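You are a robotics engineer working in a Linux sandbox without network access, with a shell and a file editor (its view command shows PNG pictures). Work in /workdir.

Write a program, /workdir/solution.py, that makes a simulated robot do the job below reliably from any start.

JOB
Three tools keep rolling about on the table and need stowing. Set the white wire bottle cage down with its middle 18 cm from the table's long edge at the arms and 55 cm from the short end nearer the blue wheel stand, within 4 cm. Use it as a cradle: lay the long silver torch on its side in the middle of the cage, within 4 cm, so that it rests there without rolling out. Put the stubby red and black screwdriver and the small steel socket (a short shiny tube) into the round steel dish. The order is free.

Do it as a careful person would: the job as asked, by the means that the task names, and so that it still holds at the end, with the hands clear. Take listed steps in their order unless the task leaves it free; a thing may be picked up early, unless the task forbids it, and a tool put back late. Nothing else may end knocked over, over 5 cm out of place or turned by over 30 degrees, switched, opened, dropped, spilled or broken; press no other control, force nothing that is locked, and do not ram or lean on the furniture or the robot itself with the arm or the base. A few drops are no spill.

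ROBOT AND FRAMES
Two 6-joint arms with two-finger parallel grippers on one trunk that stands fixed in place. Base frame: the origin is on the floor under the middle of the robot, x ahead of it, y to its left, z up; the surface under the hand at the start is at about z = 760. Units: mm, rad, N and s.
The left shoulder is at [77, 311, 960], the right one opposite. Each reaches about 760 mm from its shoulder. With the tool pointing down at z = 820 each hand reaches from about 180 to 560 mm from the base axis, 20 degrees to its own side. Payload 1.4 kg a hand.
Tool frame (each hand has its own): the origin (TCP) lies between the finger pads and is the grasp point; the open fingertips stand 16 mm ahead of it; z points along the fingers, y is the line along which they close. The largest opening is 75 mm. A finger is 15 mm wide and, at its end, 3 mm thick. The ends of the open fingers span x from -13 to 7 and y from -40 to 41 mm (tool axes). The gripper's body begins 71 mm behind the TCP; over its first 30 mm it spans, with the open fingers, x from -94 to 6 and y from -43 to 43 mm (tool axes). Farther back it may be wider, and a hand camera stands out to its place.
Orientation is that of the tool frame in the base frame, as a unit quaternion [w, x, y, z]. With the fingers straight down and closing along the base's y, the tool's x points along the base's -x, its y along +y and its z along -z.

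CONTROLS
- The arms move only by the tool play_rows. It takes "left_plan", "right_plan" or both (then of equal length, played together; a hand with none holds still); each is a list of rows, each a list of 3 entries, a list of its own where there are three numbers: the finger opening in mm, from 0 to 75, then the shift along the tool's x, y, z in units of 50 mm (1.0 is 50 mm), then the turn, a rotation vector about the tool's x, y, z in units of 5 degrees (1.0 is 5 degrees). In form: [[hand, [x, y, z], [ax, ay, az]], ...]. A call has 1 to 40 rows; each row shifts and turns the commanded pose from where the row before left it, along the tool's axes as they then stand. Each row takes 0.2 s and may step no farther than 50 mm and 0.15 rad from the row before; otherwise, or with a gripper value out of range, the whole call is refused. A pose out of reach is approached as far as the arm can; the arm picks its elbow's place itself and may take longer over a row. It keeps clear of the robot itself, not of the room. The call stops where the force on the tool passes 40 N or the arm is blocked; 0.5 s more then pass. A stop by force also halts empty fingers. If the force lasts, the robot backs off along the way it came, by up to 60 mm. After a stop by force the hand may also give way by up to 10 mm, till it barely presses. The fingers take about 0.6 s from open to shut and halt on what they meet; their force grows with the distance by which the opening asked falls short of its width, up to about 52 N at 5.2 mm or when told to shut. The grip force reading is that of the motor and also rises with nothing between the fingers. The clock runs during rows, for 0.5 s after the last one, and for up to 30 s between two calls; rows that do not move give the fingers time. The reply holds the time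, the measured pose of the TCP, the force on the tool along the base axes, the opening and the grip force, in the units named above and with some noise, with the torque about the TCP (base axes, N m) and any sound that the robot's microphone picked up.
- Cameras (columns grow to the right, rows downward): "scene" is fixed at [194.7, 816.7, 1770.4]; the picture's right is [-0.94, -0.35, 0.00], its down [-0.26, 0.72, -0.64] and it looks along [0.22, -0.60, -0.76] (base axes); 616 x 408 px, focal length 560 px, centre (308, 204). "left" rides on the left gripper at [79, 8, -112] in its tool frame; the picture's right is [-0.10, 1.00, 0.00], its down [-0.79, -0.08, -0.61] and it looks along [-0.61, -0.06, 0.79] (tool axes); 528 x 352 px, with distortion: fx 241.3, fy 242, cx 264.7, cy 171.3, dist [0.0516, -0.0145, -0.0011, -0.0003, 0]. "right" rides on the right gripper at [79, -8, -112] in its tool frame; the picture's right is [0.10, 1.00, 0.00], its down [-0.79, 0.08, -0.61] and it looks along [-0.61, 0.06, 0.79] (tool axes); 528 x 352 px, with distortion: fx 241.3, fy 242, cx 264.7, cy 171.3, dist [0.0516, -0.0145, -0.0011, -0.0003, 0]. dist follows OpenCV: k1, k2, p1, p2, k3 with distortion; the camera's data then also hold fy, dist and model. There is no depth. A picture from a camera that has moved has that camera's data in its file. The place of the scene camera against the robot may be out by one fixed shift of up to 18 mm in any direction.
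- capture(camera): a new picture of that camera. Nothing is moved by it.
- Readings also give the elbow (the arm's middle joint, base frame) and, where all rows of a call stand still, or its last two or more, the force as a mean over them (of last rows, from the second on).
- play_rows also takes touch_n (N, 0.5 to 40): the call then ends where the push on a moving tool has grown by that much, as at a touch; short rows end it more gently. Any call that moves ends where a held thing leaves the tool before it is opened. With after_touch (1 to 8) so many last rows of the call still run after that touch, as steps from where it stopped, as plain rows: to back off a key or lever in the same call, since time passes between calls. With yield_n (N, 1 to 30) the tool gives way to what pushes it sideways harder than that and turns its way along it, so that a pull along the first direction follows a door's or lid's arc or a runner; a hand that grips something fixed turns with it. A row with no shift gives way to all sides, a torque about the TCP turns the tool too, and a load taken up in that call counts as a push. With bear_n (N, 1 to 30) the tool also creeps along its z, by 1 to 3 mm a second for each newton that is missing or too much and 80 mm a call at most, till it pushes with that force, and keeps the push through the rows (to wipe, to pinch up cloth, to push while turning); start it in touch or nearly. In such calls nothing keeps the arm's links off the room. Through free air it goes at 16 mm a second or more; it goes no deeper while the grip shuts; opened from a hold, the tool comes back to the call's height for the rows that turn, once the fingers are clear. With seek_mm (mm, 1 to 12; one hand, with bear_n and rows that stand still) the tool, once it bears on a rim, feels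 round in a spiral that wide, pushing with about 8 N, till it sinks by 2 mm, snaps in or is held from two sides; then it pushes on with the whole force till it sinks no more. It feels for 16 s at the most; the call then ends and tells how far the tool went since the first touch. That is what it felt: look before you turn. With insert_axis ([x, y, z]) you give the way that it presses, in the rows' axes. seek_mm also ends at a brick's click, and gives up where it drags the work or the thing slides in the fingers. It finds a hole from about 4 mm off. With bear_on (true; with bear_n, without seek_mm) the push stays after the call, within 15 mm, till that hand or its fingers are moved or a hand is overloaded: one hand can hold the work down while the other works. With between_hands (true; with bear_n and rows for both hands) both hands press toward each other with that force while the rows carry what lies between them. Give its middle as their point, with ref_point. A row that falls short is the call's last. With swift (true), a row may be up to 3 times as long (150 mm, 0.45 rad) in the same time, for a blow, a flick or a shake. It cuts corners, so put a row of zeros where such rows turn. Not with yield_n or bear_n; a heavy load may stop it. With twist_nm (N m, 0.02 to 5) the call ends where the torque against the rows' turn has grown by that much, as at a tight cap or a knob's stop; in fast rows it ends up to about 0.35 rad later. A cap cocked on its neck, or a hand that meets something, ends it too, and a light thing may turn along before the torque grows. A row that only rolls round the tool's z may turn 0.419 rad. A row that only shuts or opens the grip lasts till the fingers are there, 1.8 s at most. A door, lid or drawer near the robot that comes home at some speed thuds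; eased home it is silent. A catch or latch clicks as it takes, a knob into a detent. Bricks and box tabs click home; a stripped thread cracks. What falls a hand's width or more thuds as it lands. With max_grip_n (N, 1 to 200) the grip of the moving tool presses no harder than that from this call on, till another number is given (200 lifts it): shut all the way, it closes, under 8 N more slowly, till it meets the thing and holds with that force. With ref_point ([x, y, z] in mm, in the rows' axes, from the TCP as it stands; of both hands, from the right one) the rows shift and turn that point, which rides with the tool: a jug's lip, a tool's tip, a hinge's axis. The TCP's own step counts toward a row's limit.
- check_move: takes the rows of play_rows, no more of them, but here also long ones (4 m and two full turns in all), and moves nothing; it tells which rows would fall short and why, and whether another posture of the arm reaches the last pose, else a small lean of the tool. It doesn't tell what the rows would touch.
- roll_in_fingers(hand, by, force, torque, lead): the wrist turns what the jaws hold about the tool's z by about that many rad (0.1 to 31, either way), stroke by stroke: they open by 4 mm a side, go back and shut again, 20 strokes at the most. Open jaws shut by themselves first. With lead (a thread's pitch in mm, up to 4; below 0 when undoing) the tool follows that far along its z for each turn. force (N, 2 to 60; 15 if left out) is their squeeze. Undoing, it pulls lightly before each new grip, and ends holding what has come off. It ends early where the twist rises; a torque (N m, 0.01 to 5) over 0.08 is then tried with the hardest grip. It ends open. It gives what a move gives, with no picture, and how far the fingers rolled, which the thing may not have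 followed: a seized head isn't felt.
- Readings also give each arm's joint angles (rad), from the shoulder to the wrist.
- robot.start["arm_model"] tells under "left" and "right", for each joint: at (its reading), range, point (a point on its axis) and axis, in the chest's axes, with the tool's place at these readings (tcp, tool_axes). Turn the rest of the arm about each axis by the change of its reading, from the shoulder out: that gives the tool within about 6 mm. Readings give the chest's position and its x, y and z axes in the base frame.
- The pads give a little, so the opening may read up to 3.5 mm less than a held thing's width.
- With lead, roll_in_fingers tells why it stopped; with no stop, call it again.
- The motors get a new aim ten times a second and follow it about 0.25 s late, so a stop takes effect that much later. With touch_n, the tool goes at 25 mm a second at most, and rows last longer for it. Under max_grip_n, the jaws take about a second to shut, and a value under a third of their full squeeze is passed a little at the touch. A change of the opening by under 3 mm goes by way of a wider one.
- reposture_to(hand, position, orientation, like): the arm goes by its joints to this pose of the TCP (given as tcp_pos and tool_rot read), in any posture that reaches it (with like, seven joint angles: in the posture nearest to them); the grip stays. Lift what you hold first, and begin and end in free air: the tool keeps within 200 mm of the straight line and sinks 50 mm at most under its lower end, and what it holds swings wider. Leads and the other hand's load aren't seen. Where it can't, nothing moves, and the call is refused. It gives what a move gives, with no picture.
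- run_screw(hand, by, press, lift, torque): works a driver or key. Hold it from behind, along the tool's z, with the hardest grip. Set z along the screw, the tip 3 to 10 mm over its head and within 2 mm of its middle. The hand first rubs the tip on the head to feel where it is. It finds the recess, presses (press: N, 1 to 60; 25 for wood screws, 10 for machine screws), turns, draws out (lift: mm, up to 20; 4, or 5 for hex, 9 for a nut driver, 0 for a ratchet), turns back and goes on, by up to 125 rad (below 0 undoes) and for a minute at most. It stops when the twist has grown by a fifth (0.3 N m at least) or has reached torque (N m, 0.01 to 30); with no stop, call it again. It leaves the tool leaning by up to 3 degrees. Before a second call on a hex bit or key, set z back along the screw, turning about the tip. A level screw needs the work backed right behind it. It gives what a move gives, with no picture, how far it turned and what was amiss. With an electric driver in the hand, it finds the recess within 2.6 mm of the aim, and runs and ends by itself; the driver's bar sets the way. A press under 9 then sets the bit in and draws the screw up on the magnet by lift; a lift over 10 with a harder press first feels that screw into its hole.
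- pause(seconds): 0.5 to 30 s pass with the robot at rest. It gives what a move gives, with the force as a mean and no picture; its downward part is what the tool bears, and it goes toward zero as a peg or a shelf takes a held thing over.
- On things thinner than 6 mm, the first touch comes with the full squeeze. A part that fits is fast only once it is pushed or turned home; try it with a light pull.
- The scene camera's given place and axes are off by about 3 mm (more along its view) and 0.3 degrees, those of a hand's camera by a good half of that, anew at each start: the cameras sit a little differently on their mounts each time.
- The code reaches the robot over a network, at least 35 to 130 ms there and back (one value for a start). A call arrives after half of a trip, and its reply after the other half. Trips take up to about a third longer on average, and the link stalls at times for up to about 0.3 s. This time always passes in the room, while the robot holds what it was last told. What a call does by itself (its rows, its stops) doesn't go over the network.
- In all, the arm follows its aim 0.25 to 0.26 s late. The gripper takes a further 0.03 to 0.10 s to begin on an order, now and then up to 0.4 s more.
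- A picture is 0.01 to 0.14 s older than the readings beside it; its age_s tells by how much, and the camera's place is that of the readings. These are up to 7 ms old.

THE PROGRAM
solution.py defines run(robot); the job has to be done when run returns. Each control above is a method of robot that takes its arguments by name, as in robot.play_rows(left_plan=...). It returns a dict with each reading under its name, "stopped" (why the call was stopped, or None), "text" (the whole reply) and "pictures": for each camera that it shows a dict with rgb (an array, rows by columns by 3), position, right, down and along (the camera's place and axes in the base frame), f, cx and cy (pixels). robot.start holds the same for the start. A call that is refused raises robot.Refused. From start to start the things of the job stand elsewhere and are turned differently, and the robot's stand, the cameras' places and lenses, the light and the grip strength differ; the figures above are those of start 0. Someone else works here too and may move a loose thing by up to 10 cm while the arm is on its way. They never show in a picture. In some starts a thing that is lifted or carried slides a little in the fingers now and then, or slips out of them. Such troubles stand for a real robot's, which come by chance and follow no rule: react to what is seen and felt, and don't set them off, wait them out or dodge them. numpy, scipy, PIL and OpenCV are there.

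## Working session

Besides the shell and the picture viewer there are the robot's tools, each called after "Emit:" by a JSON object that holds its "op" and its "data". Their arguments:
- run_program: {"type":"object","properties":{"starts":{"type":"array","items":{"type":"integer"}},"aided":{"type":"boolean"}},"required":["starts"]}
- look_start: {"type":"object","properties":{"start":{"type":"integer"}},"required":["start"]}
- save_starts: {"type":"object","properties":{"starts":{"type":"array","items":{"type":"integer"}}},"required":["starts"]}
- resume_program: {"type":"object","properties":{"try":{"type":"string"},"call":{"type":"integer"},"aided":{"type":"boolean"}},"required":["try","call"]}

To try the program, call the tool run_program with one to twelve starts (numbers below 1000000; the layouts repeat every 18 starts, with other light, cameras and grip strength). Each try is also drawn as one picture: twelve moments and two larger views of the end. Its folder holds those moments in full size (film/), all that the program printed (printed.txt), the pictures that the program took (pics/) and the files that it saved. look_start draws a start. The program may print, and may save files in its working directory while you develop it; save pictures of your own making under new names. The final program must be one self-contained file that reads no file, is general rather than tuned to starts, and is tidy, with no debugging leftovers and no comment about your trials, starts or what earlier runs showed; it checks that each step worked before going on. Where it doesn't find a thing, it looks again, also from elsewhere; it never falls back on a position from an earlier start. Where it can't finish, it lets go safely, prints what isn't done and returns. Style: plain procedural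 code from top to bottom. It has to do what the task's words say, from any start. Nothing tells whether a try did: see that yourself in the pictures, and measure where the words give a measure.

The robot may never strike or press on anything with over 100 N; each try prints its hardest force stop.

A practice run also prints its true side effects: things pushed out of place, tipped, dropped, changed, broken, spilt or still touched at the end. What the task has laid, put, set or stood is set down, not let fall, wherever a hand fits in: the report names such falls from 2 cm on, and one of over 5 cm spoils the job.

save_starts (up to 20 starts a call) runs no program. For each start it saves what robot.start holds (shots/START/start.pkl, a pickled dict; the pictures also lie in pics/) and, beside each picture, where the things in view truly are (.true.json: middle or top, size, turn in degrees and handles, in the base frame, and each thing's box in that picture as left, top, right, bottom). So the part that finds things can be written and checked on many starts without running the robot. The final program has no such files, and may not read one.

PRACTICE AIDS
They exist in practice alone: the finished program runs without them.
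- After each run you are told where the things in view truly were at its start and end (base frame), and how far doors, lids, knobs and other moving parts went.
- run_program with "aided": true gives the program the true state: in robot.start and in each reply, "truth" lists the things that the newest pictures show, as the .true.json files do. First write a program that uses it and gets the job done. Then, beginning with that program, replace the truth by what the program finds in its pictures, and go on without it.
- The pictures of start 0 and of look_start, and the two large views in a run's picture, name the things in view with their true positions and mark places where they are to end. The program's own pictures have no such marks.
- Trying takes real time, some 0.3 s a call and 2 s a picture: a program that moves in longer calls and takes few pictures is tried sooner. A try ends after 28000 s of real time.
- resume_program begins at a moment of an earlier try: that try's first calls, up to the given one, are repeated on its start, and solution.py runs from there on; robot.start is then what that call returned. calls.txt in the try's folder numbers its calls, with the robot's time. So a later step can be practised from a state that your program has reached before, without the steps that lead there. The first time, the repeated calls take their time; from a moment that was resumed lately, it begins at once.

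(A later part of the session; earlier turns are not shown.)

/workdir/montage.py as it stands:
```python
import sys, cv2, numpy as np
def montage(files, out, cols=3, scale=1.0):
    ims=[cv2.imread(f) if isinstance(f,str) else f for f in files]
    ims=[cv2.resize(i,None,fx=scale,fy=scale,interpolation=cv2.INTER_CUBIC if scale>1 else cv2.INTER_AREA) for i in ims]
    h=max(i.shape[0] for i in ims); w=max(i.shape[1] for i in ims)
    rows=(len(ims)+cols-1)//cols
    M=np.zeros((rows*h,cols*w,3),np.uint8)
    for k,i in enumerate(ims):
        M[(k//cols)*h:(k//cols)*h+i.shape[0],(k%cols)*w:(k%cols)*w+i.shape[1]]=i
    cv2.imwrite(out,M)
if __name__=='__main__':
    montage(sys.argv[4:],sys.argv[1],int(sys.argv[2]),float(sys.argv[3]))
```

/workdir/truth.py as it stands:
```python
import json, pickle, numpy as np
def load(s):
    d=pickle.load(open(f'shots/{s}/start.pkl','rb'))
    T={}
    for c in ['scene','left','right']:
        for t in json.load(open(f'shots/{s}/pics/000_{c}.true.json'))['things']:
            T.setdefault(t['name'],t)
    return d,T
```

```bash
cd /workdir && cat src/g_plan.py src/h_move.py
```

```text
# ---------------------------------------------------------------- clearance and planning

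CLUTTER_FROM, CLUTTER_HEIGHT = 300.0, 45.0
PARKED = np.array([-0.6, 0.05, 1.65, 1.44, np.pi / 2, 0.0])
STAND_OFF = 90.0
FINGER_PLAY = (30.0, 19.0, 10.0)
HOVER = {"cage": 35.0, "torch": 75.0, "screwdriver": 45.0, "socket": 45.0}
BODY_SKIN = np.vstack([np.stack(np.meshgrid(*[np.linspace(a, b, int((b - a) / 25) + 2) for a, b in box.T]), -1)
                       .reshape(-1, 3) for box in (PALM, MOTOR, CAMERA_ARM)])


def other(hand):
    return "left" if hand == "right" else "right"


def joint_room(hand, q):
    """How far the nearest joint is from its limit; a nearly straight elbow counts as one."""
    if q is None:
        return -1.0
    read = as_read(hand, q)
    return min((read - JOINT_LOW).min(), (JOINT_HIGH - read).min(), read[2] - FOREARM_BEND - 0.25)


def scenery(things):
    """The things' surfaces as one cloud of points."""
    return np.vstack([carry(pose, SKIN[name]) for name, pose in things.items()] + [-1000 * Z])


def known_things(*without):
    return {name: pose for name, pose in STATE["things"].items() if name not in without}


def in_dish(point):
    dish = STATE["things"].get("dish")
    return dish is not None and np.linalg.norm((point - dish[0])[:2]) < DISH_FLOOR_RADIUS


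def gaps(hand, q, opening, points, rival):
    """Free space round the hand: above the table, to the things, to the robot and to the clutter."""
    tool = forward(hand, q)
    body = carry(tool, BODY_SKIN)
    fingers = carry(tool, np.vstack(hand_solids(opening)[:2]))
    both, arm = np.vstack([body, fingers]), arm_balls(hand, q)[5:]
    local = carry(inverse(tool), points[np.linalg.norm(points - tool[0] + 50 * tool[1][:, 2], axis=1) < 190])
    robot = min(box_distance(both, BEAM).min(), box_distance(both, MAST).min(),
                (box_distance(arm[:, :3], BEAM) - arm[:, 3]).min(),
                (box_distance(arm[:, :3], MAST) - arm[:, 3]).min(),
                rival.query(np.vstack([both[::4], arm[:, :3]]))[0].min() - 90)
    corner, _, inward = STATE["table"]
    clutter = np.maximum(CLUTTER_FROM - (body[:, :2] - corner) @ inward, body[:, 2] - TABLE_Z - CLUTTER_HEIGHT)
    return np.array([min(fingers[:, 2].min() - DISH_FLOOR * in_dish(tool[0]), body[:, 2].min() - 12) - TABLE_Z,
                     hand_distance(local, opening).min() - WIRE if len(local) else 100.0, robot, clutter.min()])


def arm_tree(hand, q):
    return cKDTree(np.vstack([arm_balls(hand, q)[:, :3], carry(forward(hand, q), BODY_SKIN[::6])]))


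PARKED_ARM = {hand: arm_tree(hand, PARKED) for hand in SIDE}


def load_gaps(name, pose, tree):
    """Free space round a thing: above the table, to the other things and to the robot."""
    points = carry(pose, SKIN[name])
    return np.array([points[:, 2].min() - TABLE_Z, tree.query(points[::2], distance_upper_bound=80)[0].min(),
                     box_distance(points, BEAM).min()]).clip(max=80)


def backed_off(tool, distance):
    return shifted(tool, -distance * tool[1][:, 2])


def posture_cost(hand, tool, rise):
    """How awkward it is to work at a pose and to come and go there; infinite out of reach."""
    room = joint_room(hand, solve_joints(hand, tool))
    if room > 0.06:
        room = min([room] + [joint_room(hand, solve_joints(hand, pose)) + 0.03
                             for pose in (backed_off(tool, STAND_OFF), shifted(tool, rise * Z))])
    if room < 0.06:
        return np.inf
    return np.arccos(-tool[1][2, 2].clip(-1, 1)) ** 2 + 2 * tool[1][2, 1] ** 2 + 8 * max(0.35 - room, 0) ** 2


def crowding_cost(hand, way, opening, points):
    """How tight it is for the hand along a row of poses; infinite where it would touch."""
    least = np.full(4, np.inf)
    for tool in way:
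        q = solve_joints(hand, tool)
        if q is None:
            return np.inf
        least = np.minimum(least, gaps(hand, q, opening, points, PARKED_ARM[other(hand)]))
        if (least < [1.0, 0.0, 6.0, 0.0]).any():
            return np.inf
    return np.sum([0.4, 3.0, 1.0, 0.5] * np.maximum(1 - least / [5.0, 13.0, 25.0, 20.0], 0) ** 2)


def grasps(name, pose):
    """Tool poses that pinch a thing, each with the width held and the cost of that hold."""
    for point, line, ahead, width, cost in holds(name, pose):
        across = unit(np.cross(line, Z if abs(line[2]) < 0.7 else X))
        for roll in np.radians(np.arange(0, 360, 12)):
            y = turn(line, roll) @ across
            for pitch in np.radians(np.arange(-60, 61, 10)):
                z = turn(y, pitch) @ unit(y * y[2] - Z + 1e-9)
                if z[2] < -0.4 and abs(y[2]) < 0.9:
                    yield (point - ahead * z, np.c_[np.cross(y, z), y, z]), width, cost


def tool_poses(name, goal, grip):
    """Tool poses that bring a held thing to its goal. A round thing may be spun about its axis."""
    if name not in PROFILE:
        return [compose(goal, inverse(grip))]
    axis, poses = goal[1][:, 0], []
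    if stands_upright(goal):
        return [compose((goal[0], turn(axis, a) @ goal[1]), inverse(grip)) for a in np.radians(np.arange(0, 360, 30))]
    closing = compose(goal, inverse(grip))[1][:, 1]
    for across in (unit(np.cross(Z, axis)), unit(np.cross(axis, Z))):
        spin = np.arctan2(np.cross(closing, across) @ axis, closing @ across)
        for lean in (0.0, -0.15, 0.15, -0.3, 0.3):
            poses.append(compose((goal[0], turn(axis, spin + lean) @ goal[1]), inverse(grip)))
    return [pose for pose in poses if pose[1][2, 2] < -0.4]


def best_opening(pick, tool, others):
    """The cost of lifting or lowering a thing at a pose and of coming or going with open fingers,
    and the opening that suits the place best."""
    hand, width = pick["hand"], pick["width"]
    holding_cost = crowding_cost(hand, [shifted(tool, rise * Z) for rise in (12, 25, 40)], width, others)
    points = np.vstack([others, carry(compose(tool, pick["grip"]), SKIN[pick["name"]])])
    way, best = [backed_off(tool, back) for back in (0, 12, 25, 45, STAND_OFF)], (np.inf, width + FINGER_PLAY[-1])
    for play in FINGER_PLAY:
        if best[0] > 0.1 and holding_cost < np.inf:
            best = min(best, (crowding_cost(hand, way, width + play, points), width + play))
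    return max(best[0], holding_cost), best[1]


def pick_options(name):
    """All ways to grasp a thing, the cheapest first."""
    pose, others, options = STATE["things"][name], scenery(known_things(name)), []
    for tool, width, lever in grasps(name, pose):
        for hand in SIDE:
            pick = {"name": name, "hand": hand, "tool": tool, "grip": compose(inverse(tool), pose), "width": width}
            cost = lever + posture_cost(hand, tool, HOVER[name] / 2)
            if cost < np.inf:
                crowding, opening = best_opening(pick, tool, others)
                if crowding < np.inf:
                    options.append({**pick, "opening": opening, "cost": cost + crowding})
    return sorted(options, key=lambda option: option["cost"])


def best_place(pick, goals, others, bound=np.inf):
    """The cheapest way under the bound to set a grasped thing down at one of the goals, which are
    pairs of cost and pose: (cost, tool pose, opening), or None."""
    name, best = pick["name"], None
    options = [(cost + posture_cost(pick["hand"], tool, HOVER[name]), tool)
               for cost, goal in goals if cost < bound for tool in tool_poses(name, goal, pick["grip"])]
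    for cost, tool in sorted(options, key=lambda option: option[0]):
        if cost >= bound:
            break
        crowding, opening = best_opening(pick, tool, others)
        if cost + crowding < bound:
            bound, best = cost + crowding, (cost + crowding, tool, opening)
    return best


def best_move(picks, goals, others, patience=40):
    """The cheapest pick that also lets the thing be set down: (whole cost, pick), or None."""
    best, floor = None, min([cost for cost, _ in goals] + [np.inf])
    for pick in picks:
        bound = best[0] if best else np.inf
        if pick["cost"] + floor >= bound or patience == 0:
            break
        place = best_place(pick, goals, others, bound - pick["cost"])
        if place:
            best = pick["cost"] + place[0], pick
        patience -= best is not None
    return best


# ---------------------------------------------------------------- where the things are to go

TORCH_IN_CAGE = np.array([23.0, 0.0, 25.0]), turn(Y, -0.04)
NO_TORCH_WAY = 6.0


def cage_goal():
    return table_point(GOAL_FROM_END, GOAL_FROM_EDGE)


def torch_goals(cage):
    return [(0.0, compose(cage, TORCH_IN_CAGE))]


def torch_move(cage, picks):
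    return best_move(picks, torch_goals(cage), scenery({**known_things("torch"), "cage": cage}), 25)


def cage_goals():
    """The cage at its place, turned so that the torch can be laid in afterwards."""
    others = cKDTree(scenery(known_things("cage")))
    picks = pick_options("torch") if "torch" in STATE["things"] else []
    goals = []
    for yaw in np.radians(np.arange(0, 360, 12)):
        spots = []
        for shift in np.vstack([np.zeros(3), circle(20.0, 6)]):
            cage = lying(*(cage_goal() + shift[:2]), yaw)
            gap = load_gaps("cage", cage, others)[1]
            if gap > 6:
                spots.append((np.linalg.norm(shift) / 20 + 3 * max(1 - gap / 30, 0) ** 2, cage))
        if spots:
            cost, cage = min(spots, key=lambda spot: spot[0])
            move = torch_move(cage, picks)
            goals.append((cost + (min(move[0], NO_TORCH_WAY - 1) if move else NO_TORCH_WAY), cage))
    return goals


def dish_goals(name, upright):
    """Places on the dish's floor, clear of its wall and of what lies in it."""
    middle, others = STATE["things"]["dish"][0], cKDTree(scenery(known_things(name)))
    if name == "screwdriver":
        poses = [resting(name, *(middle + turn(Z, yaw) @ [5, side, 0])[:2], yaw, 0, DISH_FLOOR)
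                 for yaw in np.radians(np.arange(0, 360, 20)) for side in (-13, 13)]
    elif upright:
        poses = [resting(name, *(middle + shift)[:2], 0, 0, DISH_FLOOR) for shift in circle(29.0, 10)]
    else:
        poses = [resting(name, *(middle + shift)[:2], yaw, 1, DISH_FLOOR)
                 for shift in circle(29.0, 6) for yaw in np.radians(np.arange(0, 360, 45))]
    spaces = [load_gaps(name, pose, others)[1] for pose in poses]
    return [(2 * max(1 - gap / 16, 0) ** 2, pose) for gap, pose in zip(spaces, poses) if gap > 3]


def goals_of(name, pick=None):
    if name == "cage":
        return cage_goals()
    if name == "torch":
        return torch_goals(STATE["things"]["cage"])
    return dish_goals(name, stands_upright(compose(pick["tool"], pick["grip"]) if pick else STATE["things"][name]))


# ---------------------------------------------------------------- moving

FRICTION = np.array([0.004, 0.008, 0.006, 0.006, 0.003, 0.005])


class Mishap(Exception):
    """A step has not gone as planned."""


def pose_gap(a, b):
    return np.linalg.norm(a[0] - b[0]), np.linalg.norm(rotvec(a[1].T @ b[1]))


def between(a, b, share):
    return a[0] + share * (b[0] - a[0]), a[1] @ turn(rotvec(a[1].T @ b[1]), share)


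def capped(vector, length):
    return vector * min(1, length / (np.linalg.norm(vector) + 1e-9))


def send(hand, path, lead=1.0):
    """Play rows through joint angles as the arm reads them; tells why the arm stopped, if it did.
    The soft arm trails its aim, so the aim keeps its present lead, within bounds, and a joint that
    turns back is driven through its friction."""
    start, slack, aims = read_joints(hand), STATE["slack"][hand], [STATE["aim"][hand]]
    now = forward(hand, start, READ_ROOT[hand])
    ahead = capped(aims[0][0] - now[0], 16 * lead), turn(capped(rotvec(aims[0][1] @ now[1].T), 0.06 * lead), 1.0)
    taken = np.zeros(6)
    for before, q in zip([start] + list(path), path):
        taken = np.where(np.abs(q - before) > 0.002, np.sign(q - before) * FRICTION - slack, taken)
        pose = forward(hand, q + taken, READ_ROOT[hand])
        last, aim = aims[-1], (pose[0] + ahead[0], ahead[1] @ pose[1])
        count = int(np.max(np.divide(pose_gap(last, aim), [48, 0.145]))) + 1
        aims += [between(last, aim, k / count) for k in range(1, count + 1)]
    steps = [compose(inverse(a), b) for a, b in zip(aims, aims[1:])]
    rows = [[float(STATE["opening"][hand]), (shift / 50).tolist(), (np.degrees(rotvec(rot)) / 5).tolist()]
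            for shift, rot in steps]
    for first in range(0, len(rows), 40):
        try:
            STATE["reading"] = STATE["robot"].play_rows(**{hand + "_plan": rows[first:first + 40]})
        except STATE["robot"].Refused as refusal:
            raise Mishap(f"a move was refused: {refusal}")
        if STATE["reading"]["stopped"]:
            STATE["aim"][hand], STATE["slack"][hand] = read_pose(hand), np.zeros(6)
            return STATE["reading"]["stopped"]
        STATE["aim"][hand] = aims[min(first + 40, len(rows))]
    STATE["slack"][hand] = np.clip(slack + taken + path[-1] - read_joints(hand), -FRICTION, FRICTION)
    return None


def glide(hand, tool, step=20.0):
    """Move the tool in a straight line."""
    start = tool_pose(hand)
    shift, angle = pose_gap(start, tool)
    count = int(max(shift / step, angle / 0.08)) + 1
    path = [solve_joints(hand, between(start, tool, k / count)) for k in range(1, count + 1)]
    if any(q is None for q in path):
        raise Mishap("a pose is out of reach")
    return send(hand, [as_read(hand, q) for q in path])


def reach(hand, tool, step=20.0):
    """Move straight to a pose and take up what friction leaves of the way; tells how far off the tool stays."""
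    for _ in range(4):
        stop = glide(hand, tool, step)
        shift, angle = pose_gap(tool_pose(hand), tool)
        if stop or (shift < 1.6 and angle < 0.016):
            break
    return shift


def set_fingers(hand, opening):
    if opening != STATE["opening"][hand]:
        STATE["opening"][hand] = opening
        send(hand, [read_joints(hand)] * 2)


def joint_path(hand, start, end, bow, step):
    """Joint angles from start to end, bowed out in the middle and eased at both ends."""
    count = 2
    while True:
        time = np.arange(count + 1) / count
        share = time - 0.5 * np.sin(2 * np.pi * time) / (2 * np.pi)
        path = start + np.outer(share, end - start) + np.outer(np.sin(np.pi * time), bow)
        poses = [forward(hand, q) for q in path]
        shift, angle = np.max([pose_gap(a, b) for a, b in zip(poses, poses[1:])], axis=0)
        excess = max(shift / step, angle / (step * 0.0033))
        if excess <= 1:
            return path
        count = int(count * excess) + 1


def route(hand, end, load):
    """A path to the joint angles that keeps clear of everything, or that comes no nearer than its ends."""
    start, rival = true_joints(hand), arm_tree(other(hand), true_joints(other(hand)))
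    points = scenery(known_things(load and load["name"]))
    tree, opening = cKDTree(points), max(finger_gap(hand), STATE["opening"][hand])

    def room(q):
        found = np.r_[gaps(hand, q, opening, points, rival), 100 * joint_room(hand, q)]
        return np.r_[found, load_gaps(load["name"], compose(forward(hand, q), load["grip"]), tree)] if load else found

    wanted = [20, 14, 15, 20, 3, 22, 14, 12] if load else [80, 25, 20, 30, 3]
    needed = np.minimum(wanted, np.minimum(room(start), room(end)) - 2)
    chance = np.random.default_rng(0)
    lifts = [np.array([0, -a, b * a, (1 - b) * a, 0, 0]) for a in (0, 0.05, 0.1, 0.16, 0.24, 0.35) for b in (0, 0.6, -0.6)]
    bows = lifts[2:] + [lifts[k % len(lifts)] + chance.normal(0, 0.05 + k / 400, 6) for k in range(200)]
    for bow in bows:
        path = joint_path(hand, start, end, bow, 26.0 if load else 36.0)
        if all((room(q) >= needed).all() for q in path[1:-1]):
            return path[1:]
    raise Mishap("no clear way")


def travel(hand, end, load=None):
    """Go through free air to the given joint angles."""
    if end is None:
        raise Mishap("a pose is out of reach")
    if not load:
        STATE["opening"][hand] = 75.0
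    stop = send(hand, [as_read(hand, q) for q in route(hand, end, load)])
    if stop:
        raise Mishap(f"stopped on the way: {stop}")


def park(hand):
    if np.abs(true_joints(hand) - PARKED).max() > 0.2:
        travel(hand, PARKED)


def vantage(points, near=None, shun=(), distances=(220.0, 280.0, 360.0)):
    """The hand and the joint angles for a good look at some points, from another side than the shunned
    places. With near, a hand and its joint angles, that hand looks from a like posture."""
    load, middle, options = STATE["load"], points.mean(0), []
    for hand in [near[0]] if near else SIDE:
        mount, like = STATE["mount"][hand], near[1] if near else true_joints(hand)
        eye = {**STATE["lens"][hand], "pose": mount}
        free = masked(eye, own_solids(finger_gap(hand) if load else 75.0) + load_solids(hand))
        radial = heading(middle - READ_ROOT[hand][0])
        turns = [turn(Z, radial + swing) @ turn(Y, lean) @ DOWN
                 for swing in np.radians(np.arange(-100, 101, 20)) for lean in np.radians(np.arange(-40, 31, 10))]
        for rot in turns + [forward(hand, like)[1]]:
            for sight in ([0, -0.35, 1], [0, -0.15, 1], [-0.55, -0.35, 1], [0.55, -0.35, 1]):
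                way = rot @ mount[1] @ unit(np.array(sight))
                for distance in distances:
                    tool = middle - distance * way - rot @ mount[0], rot
                    q = solve_joints(hand, tool)
                    if joint_room(hand, q) > 0.12:
                        seen = sample(free, project(eye, carry(inverse(tool), points))[None]).mean()
                        alike = sum(max(way @ unit(middle - place) - 0.8, 0) for place in shun)
                        options.append((6 * (1 - seen) + 3 * (np.arccos(-way[2]) - 0.35) ** 2 + distance / 150
                                        + 0.4 * abs(sight[0]) + (0.7 if near else 0.2) * np.abs(q - like).max()
                                        + 15 * alike, hand, q))
    cloud = scenery(STATE["things"])
    for _, hand, q in sorted(options, key=lambda option: option[0]):
        if (gaps(hand, q, 75.0, cloud, PARKED_ARM[other(hand)]) > [60, 25, 20, 30]).all():
            if not load or (load_gaps(load["name"], compose(forward(hand, q), load["grip"]), cKDTree(cloud)) > 20).all():
                return hand, q
    raise Mishap("no place to look from")
```

```bash
cd /workdir && cat src/i_see.py src/k_jobs.py; cat devsrc/*.py build.sh sub.py
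```

```text
# ---------------------------------------------------------------- what a picture shows

def local_mean(image, weight, sigma):
    """Weighted mean round each pixel; where the weight is wanting it tends to the mean of the whole."""
    def spread(layer):
        small = blur(cv2.resize(layer, None, fx=0.25, fy=0.25, interpolation=cv2.INTER_AREA), sigma / 4)
        return cv2.resize(small + 0.05 * small.mean(), layer.shape[::-1])
    return spread(image * weight) / (spread(weight) + 1e-9)


def mean_by_level(image, weight, level):
    """Weighted mean over the pixels of like brightness, since overexposed wood loses its colour."""
    sums, counts = [blur(np.bincount(level.ravel(), w.ravel(), 256), 2).ravel() for w in (image * weight, weight)]
    return ((sums + 3 * sums.sum() / counts.sum()) / (counts + 3))[level].astype(np.float32)


def add_cues(view):
    """How grey, red and black each pixel is against the wood round it, and the direction of edges."""
    smooth = blur(view["rgb"].astype(np.float32), 0.7)
    colour, level = np.log(smooth + 15), smooth.mean(2).astype(int)
    light, warm, red = colour.mean(2), colour[..., 0] - colour[..., 2], colour[..., 0] - colour[..., 1]
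    rows, columns = view["shape"]
    spots = on_table(view["pose"], rays(view, np.mgrid[0:columns:4, 0:rows:4].T))
    table = (inside_table(spots) > 3) & (np.linalg.norm(spots - view["pose"][0][:2], axis=1) < 1500)
    table = view["free"] * cv2.resize(table.reshape(-1, (columns + 3) // 4).astype(np.float32), (columns, rows)) + 1e-6
    wood = table * (light > np.percentile(light[table > table.max() / 2], 80) - 0.7)
    cool = np.median(warm[wood > wood.max() / 2]) - warm
    wood *= np.exp(-(cool / 0.05) ** 2 * (smooth[..., 0] < 252))
    for _ in range(2):
        cool = mean_by_level(warm, wood, level) - warm
        cool -= local_mean(cool, wood, 40)
        dark = local_mean(light, wood, 30) - light
        wood = table * np.exp(-(cool / 0.04) ** 2 - (dark / 0.35) ** 2)
    grey = np.maximum(cool / 0.12, (-dark - 0.06) / 0.1 * (smooth.min(2) > 240))
    black = (dark - 0.4) / 0.6
    red = (red - local_mean(red, wood, 60) - 0.15) / 0.3 * (colour[..., 1] - colour[..., 2] < 0.35)
    both = np.dstack([light, 2.5 * warm])
    gx, gy = cv2.Scharr(both, -1, 1, 0) / 32, cv2.Scharr(both, -1, 0, 1) / 32
    xx, xy, yy = [blur(layer.sum(2), 0.6) for layer in (gx * gx, gx * gy, gy * gy)]
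    strength = xx + yy + 6 * local_mean(np.minimum(xx + yy, 0.03 ** 2), wood, 30) + 0.01 ** 2
    view["edge"] = np.dstack([xx - yy, 2 * xy]) / strength[..., None]
    view["paint"] = np.dstack([grey, black, red, blur((xx + yy) / strength, 1.0)]).clip(0, 1).astype(np.float32)


# ---------------------------------------------------------------- how the things look
#
# A look is a table of probes. Each has a point, a direction, an offset across that direction as the
# camera sees it, two normals of which one must face the camera, and weights for an edge running in
# that direction and for grey, black, red and edges of any kind.

EDGE, GREY, BLACK, RED, BUSY = np.eye(5)


def probes(points, directions, weights, offset=0.0, normals=(0 * Z, 0 * Z)):
    count = len(points)
    columns = [points, directions, np.reshape(offset, (-1, 1)), *normals, np.array(weights) / count]
    return np.hstack([np.broadcast_to(column, (count, np.shape(column)[-1])) for column in columns])


def band(name, start, end, weights, across, beyond=0.0):
    """Probes on both sides of a stretch of a round thing, at a share of its radius."""
    along = np.linspace(start, end, int((end - start) / 7) + 2)
    radius = np.interp(along, *PROFILE[name].T) * across + beyond
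    return probes(np.outer(np.tile(along, 2), X), X, weights, np.r_[radius, -radius])


def coat(name, start, end, weights):
    """Probes on the side of a stretch of a round thing that faces the camera."""
    along, out = np.linspace(start, end, int((end - start) / 8) + 2), np.roll(circle(1.0, 8), 1, axis=1)
    points = np.vstack([x * X + 0.8 * np.interp(x, *PROFILE[name].T) * out for x in along])
    return probes(points, X, 2 * weights, 0.0, (np.tile(out, (len(along), 1)),) * 2)


def ring(along, radius, weights, face=0.0, count=16):
    """Probes round a round thing; face tells which way an end there looks."""
    out = np.roll(circle(1.0, count), 1, axis=1)
    return probes(along * X + radius * out, np.cross(X, out), weights, 0.0, (out, face * X + 1e-3 * out))


def cage_look():
    points, directions = cage_wires(7.0)
    high = np.interp(points[:, 2], [6, 20], [0.4, 1.2])[:, None]
    return [probes(points, directions, high * weights, offset) for weights, offset in (
        (GREY - 0.5 * BLACK, 0.0), (0.6 * EDGE, WIRE), (0.6 * EDGE, -WIRE),
        (-0.3 * (GREY + EDGE + BLACK), 7.5), (-0.3 * (GREY + EDGE + BLACK), -7.5))]


def dish_look():
    out = circle(1.0, 48)
    inner_wall = (DISH_RIM_RADIUS - DISH_FLOOR_RADIUS) * Z - (DISH_RIM - DISH_FLOOR) * out
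    return [probes(DISH_RIM_RADIUS * out + DISH_RIM * Z, np.cross(Z, out), EDGE),
            probes(DISH_FLOOR_RADIUS * out + DISH_FLOOR * Z, np.cross(Z, out), EDGE, 0.0, (inner_wall,) * 2)]


def torch_look():
    switch = np.array([[x, y, 15.0] for x in (4, 7.5, 11) for y in (3, 6)])
    return [band("torch", -78, 22, 0.7 * EDGE, 1.0), band("torch", 28, 79, 0.35 * EDGE, 1.0),
            ring(-81, 14.0, 0.35 * EDGE, -1), ring(82, 21.5, 0.7 * EDGE, 1), probes(switch, X, 0.25 * BLACK),
            band("torch", 30, 76, 0.45 * (GREY - BLACK), 0.3), band("torch", 42, 76, 0.2 * GREY, 0.8),
            band("torch", -74, -10, 0.15 * GREY - 0.3 * BLACK, 0.3), band("torch", -74, 78, -0.9 * GREY, 1.0, 4.0)]


def screwdriver_look():
    return [band("screwdriver", -36, 4, 0.5 * EDGE, 1.0), band("screwdriver", 12, 44, 0.5 * EDGE, 1.0),
            ring(-37, 17.0, EDGE), ring(-5, 12.5, 0.6 * EDGE), ring(6.5, 12.0, 0.3 * EDGE, 1),
            coat("screwdriver", -43, -39, 0.4 * RED), coat("screwdriver", -2, 4, 0.3 * RED),
            coat("screwdriver", -31, -12, 0.15 * BLACK - 0.4 * RED), band("screwdriver", 14, 30, 0.2 * GREY, 0.0)]


def socket_look():
    around = np.roll(circle(17.0, 16), 1, axis=1) + 10 * X
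    return [ring(14, 9.0, 0.5 * EDGE, 1, 20), ring(14, 6.8, 0.4 * EDGE, 1, 20), ring(-14, 9.0, 0.8 * EDGE, -1),
            band("socket", -11, 11, 0.35 * EDGE, 1.0), band("socket", 13, 14, 0.1 * GREY + 0.15 * BLACK, 0.5),
            band("socket", -10, -3, -0.3 * BLACK, 0.4), probes(around, X, -0.3 * (BUSY + GREY))]


LOOKS = {name: np.vstack(parts).astype(np.float32) for name, parts in (
    ("dish", dish_look()), ("screwdriver", screwdriver_look()), ("torch", torch_look()),
    ("cage", cage_look()), ("socket", socket_look()))}


def fit(view, look, places, turns):
    """For many poses, how well a look fits the picture (about 1 at best), and what share of it is in view."""
    eye = np.einsum("nj,njk->nk", view["pose"][0] - places, turns).astype(np.float32)
    to_camera = (turns.transpose(0, 2, 1) @ view["pose"][1]).astype(np.float32)
    sight = look[:, 0:3] - eye[:, None]
    across = np.cross(look[:, 3:6], sight)
    across /= np.sqrt(np.einsum("nmk,nmk->nm", across, across))[..., None] + 1e-6
    pixels = pixels_of(view, (sight + look[:, 6:7] * across) @ to_camera)
    nx, ny = np.moveaxis(across @ to_camera[..., :2], -1, 0)
    cosine, sine = np.moveaxis(sample(view["edge"], pixels), -1, 0)
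    edge = (cosine * (nx * nx - ny * ny) + 2 * sine * nx * ny) / (nx * nx + ny * ny + 1e-6)
    value = edge * look[:, 13] + np.einsum("nmk,mk->nm", sample(view["paint"], pixels), look[:, 14:])
    facing = np.minimum(*[np.einsum("nmk,mk->nm", sight, look[:, k:k + 3]) for k in (7, 10)]) <= 0
    seen, weight = sample(view["free"], pixels) * facing, look[:, 13:].clip(0).sum(1)
    share = seen @ weight / (facing @ weight)
    return (value * seen).sum(1) / (facing @ weight) / (0.75 * share + 0.25), share


def moved(pose, moves):
    """Poses shifted and turned about their own origin by rows of six numbers."""
    return pose[0] + moves[:, :3], Rotation.from_rotvec(moves[:, 3:]).as_matrix() @ pose[1]


def refine(view, name, pose, freedom, stiffness=0.0):
    """The best fitting pose nearby, as (fit, share in view, pose). The rows of freedom are the usual
    sizes of the ways in which the pose may differ; stiffness is the price of using them."""
    chance, size = np.random.default_rng(0), len(freedom)
    middle, spread = np.zeros(size), np.eye(size)
    for _ in range(3 + 2 * size):
        tried = middle + np.vstack([np.zeros(size), chance.normal(size=(25 * size, size))]) @ spread
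        fits, shares = fit(view, LOOKS[name], *moved(pose, tried @ freedom))
        best = np.argsort(stiffness * (tried ** 2).sum(1) - fits)[:4 * size]
        middle = tried[best[0]]
        spread = np.linalg.cholesky(0.7 * np.cov(tried[best].T) + 0.12 * spread.T @ spread).T
    places, turns = moved(pose, middle[None] @ freedom)
    return fits[best[0]], shares[best[0]], (places[0], turns[0])


def is_round(name, pose):
    return name == "dish" or name == "socket" and stands_upright(pose)


def sliding(name, pose, size):
    """The freedom of a thing that lies on something level."""
    return np.diag([size, size, 0, 0, 0, size / 50])[[0, 1] if is_round(name, pose) else [0, 1, 5]]


def search(view, name, spots, rest=0, floor=0.0):
    """The best few fits of a thing at rest near any of these spots, as from refine."""
    rough = {**view, **{key: blur(view[key], 1.2 if view["camera"] == "scene" else 2.2) for key in ("edge", "paint")}}
    home = resting(name, 0, 0, 0, rest, floor)
    places = np.c_[spots, np.full(len(spots), home[0][2])]
    if len(places):
        sight = view["pose"][0] - places
        places = places[(sample(cv2.dilate(view["free"], disc(10)), project(view, places)[None])[0] > 0.5)
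                        & (sight[:, 2] > 0.4 * np.linalg.norm(sight, axis=1))]
    if len(places) == 0:
        return []
    look = LOOKS[name][::len(LOOKS[name]) // 90 * 2 + 1]
    turns = [turn(Z, yaw) @ home[1] for yaw in np.radians([0] if is_round(name, home) else np.arange(0, 360, 12))]
    fits = np.array([fit(rough, look, places, np.broadcast_to(rot, (len(places), 3, 3)))[0] for rot in turns])
    found = []
    for _ in range(5):
        k, at = np.unravel_index(fits.argmax(), fits.shape)
        found.append(refine(view, name, (places[at], turns[k]), sliding(name, home, 3.0)))
        alike = np.array([pose_gap((0, rot), (0, turns[k]))[1] < 0.5 for rot in turns])
        fits[np.ix_(alike, np.linalg.norm(places - places[at], axis=1) < 14)] = -1
    return found


# ---------------------------------------------------------------- the steps of the job

def line_up(name):
    """Bring a hand before a thing, and look and plan anew till the plan fits what is seen."""
    for _ in range(4):
        goals = goals_of(name)
        move = best_move(pick_options(name), goals, scenery(known_things(name)))
        if not move:
            raise Mishap(f"no way to move the {name}")
        pick, hand = move[1], move[1]["hand"]
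        park(other(hand))
        travel(hand, solve_joints(hand, backed_off(pick["tool"], STAND_OFF)))
        if name not in observe(hand):
            raise Mishap(f"the {name} is not where it was")
        tool = compose(STATE["things"][name], inverse(pick["grip"]))
        shift, angle = pose_gap(tool, pick["tool"])
        if shift < 15 and angle < 0.15 and posture_cost(hand, tool, HOVER[name] / 2) < np.inf:
            crowding, opening = best_opening(pick, tool, scenery(known_things(name)))
            if crowding < pick["cost"] + 1:
                return {**pick, "tool": tool, "opening": opening}, goals
    raise Mishap(f"could not line up with the {name}")


def holding(pick):
    return -5.0 < finger_gap(pick["hand"]) - pick["width"] < 5.0 and finger_gap(pick["hand"]) > 0.8


def take(pick):
    name, hand, tool = pick["name"], pick["hand"], pick["tool"]
    STATE["opening"][hand] = pick["opening"]
    near = backed_off(tool, 50.0)
    glide(hand, near)
    settle(hand, near)
    if feel_way(hand, tool) > 4:
        raise Mishap(f"a finger met something on the way to the {name}")
    settle(hand, tool)
    set_fingers(hand, pick["width"] + 5)
    set_fingers(hand, 0.0)
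    if not holding(pick):
        raise Mishap(f"the fingers did not close on the {name}")
    STATE["load"] = pick
    del STATE["things"][name]
    others = cKDTree(scenery(STATE["things"]))
    for rise in HOVER[name] * np.array([0.5, 0.8, 1.1]):
        if load_gaps(name, compose(shifted(tool, rise * Z), pick["grip"]), others)[1] > 16:
            break
    if glide(hand, shifted(tool, rise * Z), 10.0) or not holding(pick):
        raise Mishap(f"the {name} did not come up with the hand")


def way_in(name, tool, height):
    """The pose from which a thing is lowered; the torch's tail has to pass the cage's toe hook."""
    aside = 10 * STATE["things"]["cage"][1][:, 0] if name == "torch" and "cage" in STATE["things"] else 0
    return shifted(tool, height * Z + aside)


def bring(pick, goals):
    """Carry the held thing over its goal, looking there at the goal and at how the thing is held."""
    name, hand, last = pick["name"], pick["hand"], None
    for _ in range(4):
        place = best_place(pick, goals, scenery(STATE["things"]))
        if not place:
            raise Mishap(f"no way to set the {name} down at its goal")
        if last and pose_gap(place[1], last)[0] < 25 and pose_gap(place[1], last)[1] < 0.3:
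            return place
        last = place[1]
        travel(hand, solve_joints(hand, way_in(name, last, HOVER[name])), pick)
        if not holding(pick):
            raise Mishap(f"the {name} slipped out")
        observe(hand)
        goals = goals_of(name, pick)
    raise Mishap(f"could not line up with the goal of the {name}")


def set_down(pick, tool, opening):
    name, hand = pick["name"], pick["hand"]
    for height in (HOVER[name], 18.0):
        if glide(hand, way_in(name, tool, height), 10.0):
            raise Mishap(f"stopped while lowering the {name}")
        settle(hand, way_in(name, tool, height))
    if feel_way(hand, tool) == 0:
        settle(hand, tool)
    if not holding(pick):
        raise Mishap(f"the {name} slipped out")
    let_go(hand, opening)


def let_go(hand, opening):
    """Open the fingers, draw them back and look at the outcome."""
    pick, tool = STATE["load"], tool_pose(hand)
    set_fingers(hand, opening)
    if pick:
        STATE["things"][pick["name"]], STATE["load"] = compose(tool, pick["grip"]), None
    glide(hand, backed_off(tool, 45.0), 10.0)
    glide(hand, backed_off(tool, STAND_OFF))
    set_fingers(hand, 75.0)
    observe(hand)


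def stow(name):
    pick, goals = line_up(name)
    print(name, pick["hand"], inverse(pick["grip"])[0], pick["tool"][1][2], pick["cost"])
    take(pick)
    set_down(pick, *bring(pick, goals)[1:])


def begin(robot):
    STATE.update(robot=robot, reading=robot.start, views=[], links=[], mount={}, lens={}, things={}, load=None,
                 errors={hand: ARM_USUAL for hand in SIDE}, offset={hand: np.zeros(6) for hand in SIDE},
                 opening={hand: 75.0 for hand in SIDE}, slack={hand: np.zeros(6) for hand in SIDE})
    TRUE_ROOT.update(READ_ROOT)
    STATE["aim"] = {hand: read_pose(hand) for hand in SIDE}
    scene = make_view("scene", robot.start["pictures"]["scene"])
    STATE["table"] = find_corners(scene)[0]
    lay_grain(scene)
    STATE["views"].append(scene)
    adjust()
    for hand in SIDE:
        calibrate_with(make_view(hand, robot.start["pictures"][hand]))


def inspect(points, **wishes):
    """Look at some points with a hand camera; tells which things were seen."""
    hand, q = vantage(points, **wishes)
    park(other(hand))
    travel(hand, q, STATE["load"])
    return observe(hand)


def patch_of_table(from_end, from_edge, radius):
    return np.r_[table_point(from_end, from_edge), TABLE_Z + 15] + np.vstack([circle(radius, 12), circle(radius / 2, 6)])


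def survey():
    for hand in SIDE:
        park(hand)
    observe("scene")
    for from_end in (340, 560, 780, 980):
        inspect(patch_of_table(from_end, 130, 130), distances=(320.0, 400.0))
    STATE["table"] = find_corners(STATE["views"][0])[0]


def run(robot):
    begin(robot)
    survey()
    for name in ("cage", "torch", "screwdriver", "socket"):
        for _ in range(3):
            try:
                stow(name)
                break
            except Mishap as m:
                print(m)
                hand = min(SIDE, key=lambda h: tool_pose(h)[0][2])
                let_go(hand, 60.0)
    for hand in SIDE:
        park(hand)
    observe("scene")


def run(robot):
    begin(robot)
    survey()
    for name in ("cage", "torch", "screwdriver", "socket", "dish"):
        pts = carry(STATE["things"][name], SKIN[name])[::5]
        inspect(pts)
        inspect(pts, shun=[STATE["views"][-1]["pose"][0]])
    for hand in SIDE:
        park(hand)
    observe("scene")


import pickle, time, traceback
LOG = []
_look, _send, _run = look, send, run
class _Spy:
    def __init__(self, robot):
        self.robot, self.start, self.Refused = robot, robot.start, robot.Refused
    def capture(self, **kw):
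        r = self.robot.capture(**kw)
        STATE["truth"] = r.get("truth")
        LOG.append(("capture", kw["camera"], dict(r), {k: v for k, v in STATE["reading"].items() if k not in ("pictures", "truth")},
                    STATE["load"] and dict(STATE["load"]), dict(STATE["things"])))
        return r
    def __getattr__(self, name):
        def call(**kw):
            r = getattr(self.robot, name)(**kw)
            LOG.append((name, kw, {k: v for k, v in r.items() if k != "pictures"}))
            if r.get("stopped"): print("  t=%.0f stop:" % r["t"], r["stopped"], {k: v for k, v in kw.items() if "plan" not in k})
            return r
        return call
def run(robot):
    np.set_printoptions(precision=1, suppress=True, linewidth=170)
    LOG.append(("start", dict(robot.start)))
    try:
        _run(_Spy(robot))
    except Exception:
        print(traceback.format_exc()[-900:])
    finally:
        pickle.dump(LOG, open("log.pkl", "wb"))


NAMES = {'cage':'bottle cage','torch':'torch','screwdriver':'stubby screwdriver','socket':'13 mm socket','dish':'steel parts dish'}
def observe(camera):
    look(camera)
    T = {t["name"]: t for t in STATE["truth"]}
    seen = []
    for k, n in NAMES.items():
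        if n in T:
            t = T[n]
            if STATE["load"] and STATE["load"]["name"] == k:
                print("  held", k, t["centre"], t["yaw"], t["tilt"], t["foot_top_z"], "think", compose(tool_pose(camera), STATE["load"]["grip"])[0], "gap", finger_gap(camera))
                continue
            yaw = np.radians(t["yaw"]) if k != "socket" else 0.0
            STATE["things"][k] = resting(k, *t["centre"][:2], yaw, 0, max(0, t["foot_top_z"][0] - 760) if k in PROFILE else 0)
            seen.append(k)
    return seen
#!/bin/bash
# build.sh [extra dev files...]
cd /workdir; cat src/*.py "$@" > solution.py; python -c "import ast;ast.parse(open('solution.py').read())"; wc -l solution.py
def sub(f,*pairs):
    s=open(f).read()
    for a,b in pairs:
        assert s.count(a)==1,(f,a,s.count(a)); s=s.replace(a,b)
    open(f,'w').write(s)
def cut(f,a,b,new):
    s=open(f).read(); i=s.index(a); j=s.index(b,i) if b else len(s); open(f,'w').write(s[:i]+new+s[j:])
```

```bash
cd /workdir && cat dev.py t_plan.py t_det.py show.py calls.py mkdata.py; ls runs | tail -30; ls data | wc -l
```

```text
import glob,pickle,time,sys,json
for f in sorted(glob.glob('/workdir/src/*.py')): exec(compile(open(f).read(),f,'exec'))
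from montage import montage
from truth import load
np.set_printoptions(precision=2,suppress=True,linewidth=170)
NAMES={'cage':'bottle cage','torch':'torch','screwdriver':'stubby screwdriver','socket':'13 mm socket','dish':'steel parts dish'}
def true_table(t):
    a=np.radians(t['yaw']); u=np.array([np.cos(a),np.sin(a)]); n=np.array([-u[1],u[0]]); return np.array(t['top'][:2])-560*u-125*n,u,n
def true_things(T):
    out={}
    for k,n in NAMES.items():
        if n in T:
            t=T[n]; out[k]=resting(k,*t['centre'][:2],np.radians(t['yaw']),int(k=='socket' and t.get('tilt',0)>45),max(0,t['foot_top_z'][0]-760) if k in PROFILE else 0)
    return out
class Replay:
    Refused=Exception
    def __init__(s,start): s.start=start
KEEP=('rgb','pose','matrix','dist','shape','free','clear','grey','camera')
def replay(run,each=None):
    """views of a logged run as calibrated at the time, with truth and load"""
    L=pickle.load(open(f'/workdir/runs/{run}/log.pkl','rb')); begin(Replay(L[0][1])); out=[]
    for i,e in enumerate(L):
        if e[0]!='capture': continue
        STATE['reading']=e[3]; STATE['load']=e[4]; v=make_view(e[1],e[2]['pictures'][e[1]])
        if e[1] in SIDE: calibrate_with(v)
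        w={k:v[k] for k in KEEP}; w.update(truth={t['name']:t for t in e[2].get('truth') or []},load=e[4],things=e[5],tag=f'{run}:{i}',table=STATE['table'],live=v,tool=tool_pose(e[1]) if e[1] in SIDE else None)
        out.append(w)
        if each: each(w,v)
    for w in out:
        v=w.pop('live'); w['final']=v['pose'] if w['camera'] in SIDE else STATE['views'][0]['pose']
    return out
def start_views(s):
    d,T=load(s); begin(Replay(d)); out=[]
    for v in STATE['views']:
        w={k:v[k] for k in KEEP}; w.update(truth=T,load=None,things={},tag=f's{s}:{v["camera"]}',table=STATE['table'],final=v['pose'],tool=None); out.append(w)
    return out
from dev import *
def lean(t): return round(np.degrees(np.arccos(-t[1][2,2]))),round(np.degrees(np.arcsin(t[1][2,1])))
def play(things):
    STATE['things']=things; msg=''
    order=['cage','torch','screwdriver','socket']; n=0
    while order and n<7:
        name=order[0]; n+=1; t0=time.time()
        goals=goals_of(name); others=scenery(known_things(name)); picks=pick_options(name); mv=best_move(picks,goals,others)
        if not mv:
            msg+=f' | {name} FAIL picks {len(picks)} goals {len(goals)}'
            if name=='torch' and picks and n<4: order.insert(0,'cage')
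            else: order.pop(0)
            continue
        cost,pk=mv; hand,tool,op,grip=pk['hand'],pk['tool'],pk['opening'],pk['grip']; pl=best_place(pk,goals,others)
        g0=gaps(hand,solve_joints(hand,tool),op,scenery(things),PARKED_ARM[other(hand)])
        things[name]=compose(pl[1],grip); order.pop(0)
        g1=gaps(hand,solve_joints(hand,pl[1]),pl[2],others,PARKED_ARM[other(hand)])
        msg+=f' | {name[:4]} {hand[0]} {cost:.1f} {lean(tool)}{' x%d'%inverse(grip)[0][0] if name=='torch' else ''} o{op:.0f} g{g0[1]:.0f},{g0[2]:.0f} > {lean(pl[1])} g{g1[1]:.0f} {time.time()-t0:.0f}s'
    return msg
if __name__=='__main__':
  for s in range(int(sys.argv[1]),int(sys.argv[2])):
    T={}
    for k in range(s,78,18): T={**load(k)[1],**T}
    STATE.update(offset={h:np.zeros(6) for h in SIDE},table=true_table(T['table front strip']))
    print(s,play(true_things(T)),flush=True)
"""t_det.py names data...: global search on every view vs truth"""
from dev import *
STEP={'cage':7,'torch':8,'screwdriver':7,'dish':5,'socket':3.5}
def draw(w,name,pose,im,col,k=1):
    L=LOOKS[name]; L=L[L[:,13]>0]; P=carry(pose,L[:,:3]); T=L[:,3:6]@pose[1].T; s=P-w['pose'][0]; a=np.cross(T,s); a/=np.linalg.norm(a,axis=1)[:,None]
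    f=np.minimum((s*(L[:,7:10]@pose[1].T)).sum(1),(s*(L[:,10:13]@pose[1].T)).sum(1))<=0
    for p in (project(w,P+L[:,6:7]*a)[f]+0.5)*k-0.5: cv2.circle(im,(int(p[0]*16),int(p[1]*16)),12,col,-1,cv2.LINE_AA,4)
def crop(w,name,pose,text,size=200):
    k=3; im=cv2.resize(w['rgb'][:,:,::-1],None,fx=k,fy=k,interpolation=cv2.INTER_CUBIC); draw(w,name,pose,im,(255,0,255),k)
    c=pose[0]+(25*Z if name in('cage','dish') else 0); p=project(w,c)*k; r={'socket':30,'screwdriver':70}.get(name,110)*k*w['matrix'][0,0]/((c-w['pose'][0])@w['pose'][1][:,2])
    r=min(abs(r),900); im=cv2.resize(cv2.getRectSubPix(im,(int(2*r),int(2*r)),tuple(p)),(size,size),interpolation=cv2.INTER_AREA); cv2.putText(im,text,(2,12),0,0.42,(0,0,255),1); return im
def views(names):
    for n in names:
        for i,w in enumerate(pickle.load(open(f'data/{n}.pkl','rb'))):
            STATE['table']=w['table']; w['free']=w['free']*masked(w,[box_corners(BEAM*[1,0.1,1])+y*Y for y in np.arange(-387,388,86)]); w['clear']=w['clear'].astype(np.float32); add_cues(w); w['id']=f'{n}:{i}'; yield w
if __name__=='__main__':
    R=[]
    for w in views(sys.argv[3:]):
        T=true_things(w['truth'])
        for name in sys.argv[1].split(','):
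            if w['load'] and w['load']['name']==name: continue
            st=STEP[name]; g=np.mgrid[150:1150:st,0:330:st].reshape(2,-1).T; spots=table_point(g[:,:1],g[:,1:]); t=time.time()
            f,sh,pose=search(w,name,spots); t=time.time()-t
            err=np.full(3,999.); tf=(0,0)
            if name in T:
                err=np.r_[(pose[0]-T[name][0])[:2],0 if is_round(name,pose) else np.degrees(rotvec(pose[1]@T[name][1].T)[2])]
                tf=search(w,name,T[name][0][:2]+np.mgrid[-21:22:3,-21:22:3].reshape(2,-1).T)[:2]
            R.append(dict(id=w['id'],cam=w['camera'],name=name,f=f,sh=sh,err=err,t=t,tf=tf,im=crop(w,name,pose,'%s %.2f %.2f'%(w['id'][-9:],f,sh))))
    pickle.dump(R,open(sys.argv[2],'wb'))
"""show.py run out [first last]: montage of a run's captures"""
from dev import *
L=pickle.load(open(f'runs/{sys.argv[1]}/log.pkl','rb'))
ims=[]
for i,e in enumerate(L):
    if e[0]=='capture':
        im=np.ascontiguousarray(e[2]['pictures'][e[1]]['rgb'][:,:,::-1]); im=cv2.resize(im,(528,352)); cv2.putText(im,str(i),(5,20),0,0.7,(0,0,255),2); ims.append(im)
a,b=(int(sys.argv[3]),int(sys.argv[4])) if len(sys.argv)>3 else (0,99)
print(len(ims)); montage(ims[a:b],sys.argv[2],3 if len(ims[a:b])<=12 else 4,1.0 if len(ims[a:b])<=12 else 0.8)
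from dev import *
L=pickle.load(open(f'runs/{sys.argv[1]}/log.pkl','rb'))
a,b=(int(sys.argv[2]),int(sys.argv[3])) if len(sys.argv)>2 else (0,999)
for i,e in enumerate(L):
    if not a<=i<=b: continue
    if e[0]=='capture':
        T={t['name']:t for t in e[2].get('truth') or []}
        print(i,'capture',e[1],[(k,T[n]['centre'],T[n]['yaw'],T[n]['tilt']) for k,n in NAMES.items() if n in T])
    elif e[0]=='play_rows':
        h='left' if 'left_plan' in e[1] else 'right'; r=e[2]
        print(i,h[0],len(e[1][h+'_plan']),'op',e[1][h+'_plan'][0][0],e[1].get('touch_n',''),'t',r['t'],r[h+'_tcp_pos'],'F',r[h+'_contact_force'],'gap',r[h+'_finger_gap'],r[h+'_gripper_force'],(r['stopped'] or '')[:60],r.get('sound',''))
from dev import *
import os
os.makedirs('data',exist_ok=True)
for run in sys.argv[1:]:
    V=replay(run) if '_' in run else start_views(int(run))
    for w in V:
        w['free']=w['free'].astype(np.uint8); w['clear']=w['clear'].astype(np.uint8); del w['grey']
    pickle.dump(V,open(f'data/{run}.pkl','wb'))
    T={}
    for w in V: T={**w['truth'],**T}
    tt=true_table(T['table front strip']); STATE['table']=find_corners(STATE['views'][0])[0]
    print(run,len(V),'links',len(STATE['links']),'goal err',cage_goal()-(tt[0]+550*tt[1]+180*tt[2]),'scene',STATE['views'][0]['error']*[1,1,1,1000,1000,1000],*[(STATE['errors'][h]*np.r_[[1000]*6,[1]*6,1000,1000]).round().astype(int) for h in SIDE])
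002_start6
003_start6
004_start15
005_start0
009_start3
010_start0
010_start2
011_start18
012_start3
012_start41
012_start6
84
```

View /workdir/start0/pics/000_scene.png

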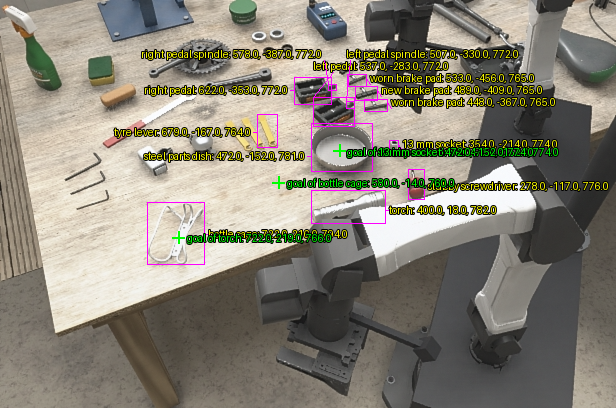

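```bash
cd /workdir && export OMP_NUM_THREADS=1 && python - <<'E'
from dev import *
for run in ('009_start3','011_start18'):
    L=pickle.load(open(f'runs/{run}/log.pkl','rb')); print(run)
    n=0
    for i,e in enumerate(L):
        if e[0]=='capture':
            T={t['name']:t for t in e[2].get('truth') or []}
            if 'bottle cage' in T:
                t=T['bottle cage']; print(i,'cap',e[1],t['centre'],t['yaw'],t['tilt'],t['foot_top_z'],e[4] and e[4]['name'],'t',e[3]['t'])
        if i>45: break
print(T.get('bottle cage'), T.get('torch'))
E
```

```text
009_start3
3 cap scene [696.0, 94.0, 794.0] 40.0 0 [760.0, 828.0] None t 6.9
5 cap left [696.0, 94.0, 794.0] 40.0 0 [760.0, 828.0] None t 10.8
7 cap left [696.0, 94.0, 794.0] 40.0 0 [760.0, 828.0] None t 13.4
10 cap right [696.0, 94.0, 794.0] 40.0 0 [760.0, 828.0] None t 20.8
12 cap right [696.0, 94.0, 794.0] 40.0 0 [760.0, 828.0] None t 23.2
15 cap left [696.0, 94.0, 794.0] 40.0 0 [760.0, 828.0] None t 33.6
28 cap left [581.0, -5.0, 822.0] 50.0 8 [782.0, 862.0] cage t 49.0
42 cap left [579.0, -9.0, 794.0] 50.0 0 [760.0, 828.0] None t 65.3
44 cap left [579.0, -9.0, 794.0] 50.0 0 [760.0, 828.0] None t 69.2
011_start18
3 cap scene [722.0, 216.0, 794.0] 103.0 0 [760.0, 828.0] None t 6.5
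5 cap left [722.0, 216.0, 794.0] 103.0 0 [760.0, 828.0] None t 10.8
7 cap left [722.0, 216.0, 794.0] 103.0 0 [760.0, 828.0] None t 13.4
10 cap right [722.0, 216.0, 794.0] 103.0 0 [760.0, 828.0] None t 21.5
12 cap right [722.0, 216.0, 794.0] 103.0 0 [760.0, 828.0] None t 24.5
15 cap left [722.0, 216.0, 794.0] 103.0 0 [760.0, 828.0] None t 38.8
26 cap left [561.0, -1.0, 803.0] 94.0 35 [747.0, 860.0] cage t 53.6
43 cap left [574.0, -14.0, 794.0] 92.0 31 [742.0, 846.0] None t 75.9
45 cap left [574.0, -14.0, 794.0] 92.0 31 [742.0, 846.0] None t 81.6
{'name': 'bottle cage', 'centre': [574.0, -14.0, 794.0], 'size': [150.0, 87.0, 68.0], 'yaw': 92.0, 'tilt': 31, 'foot_top_z': [742.0, 846.0]} {'name': 'torch', 'centre': [400.0, 18.0, 782.0], 'size': [167.0, 44.0, 44.0], 'yaw': -145.0, 'tilt': 0, 'foot_top_z': [760.0, 804.0], 'handles': [[419.0, 32.0, 778.0]]}
```

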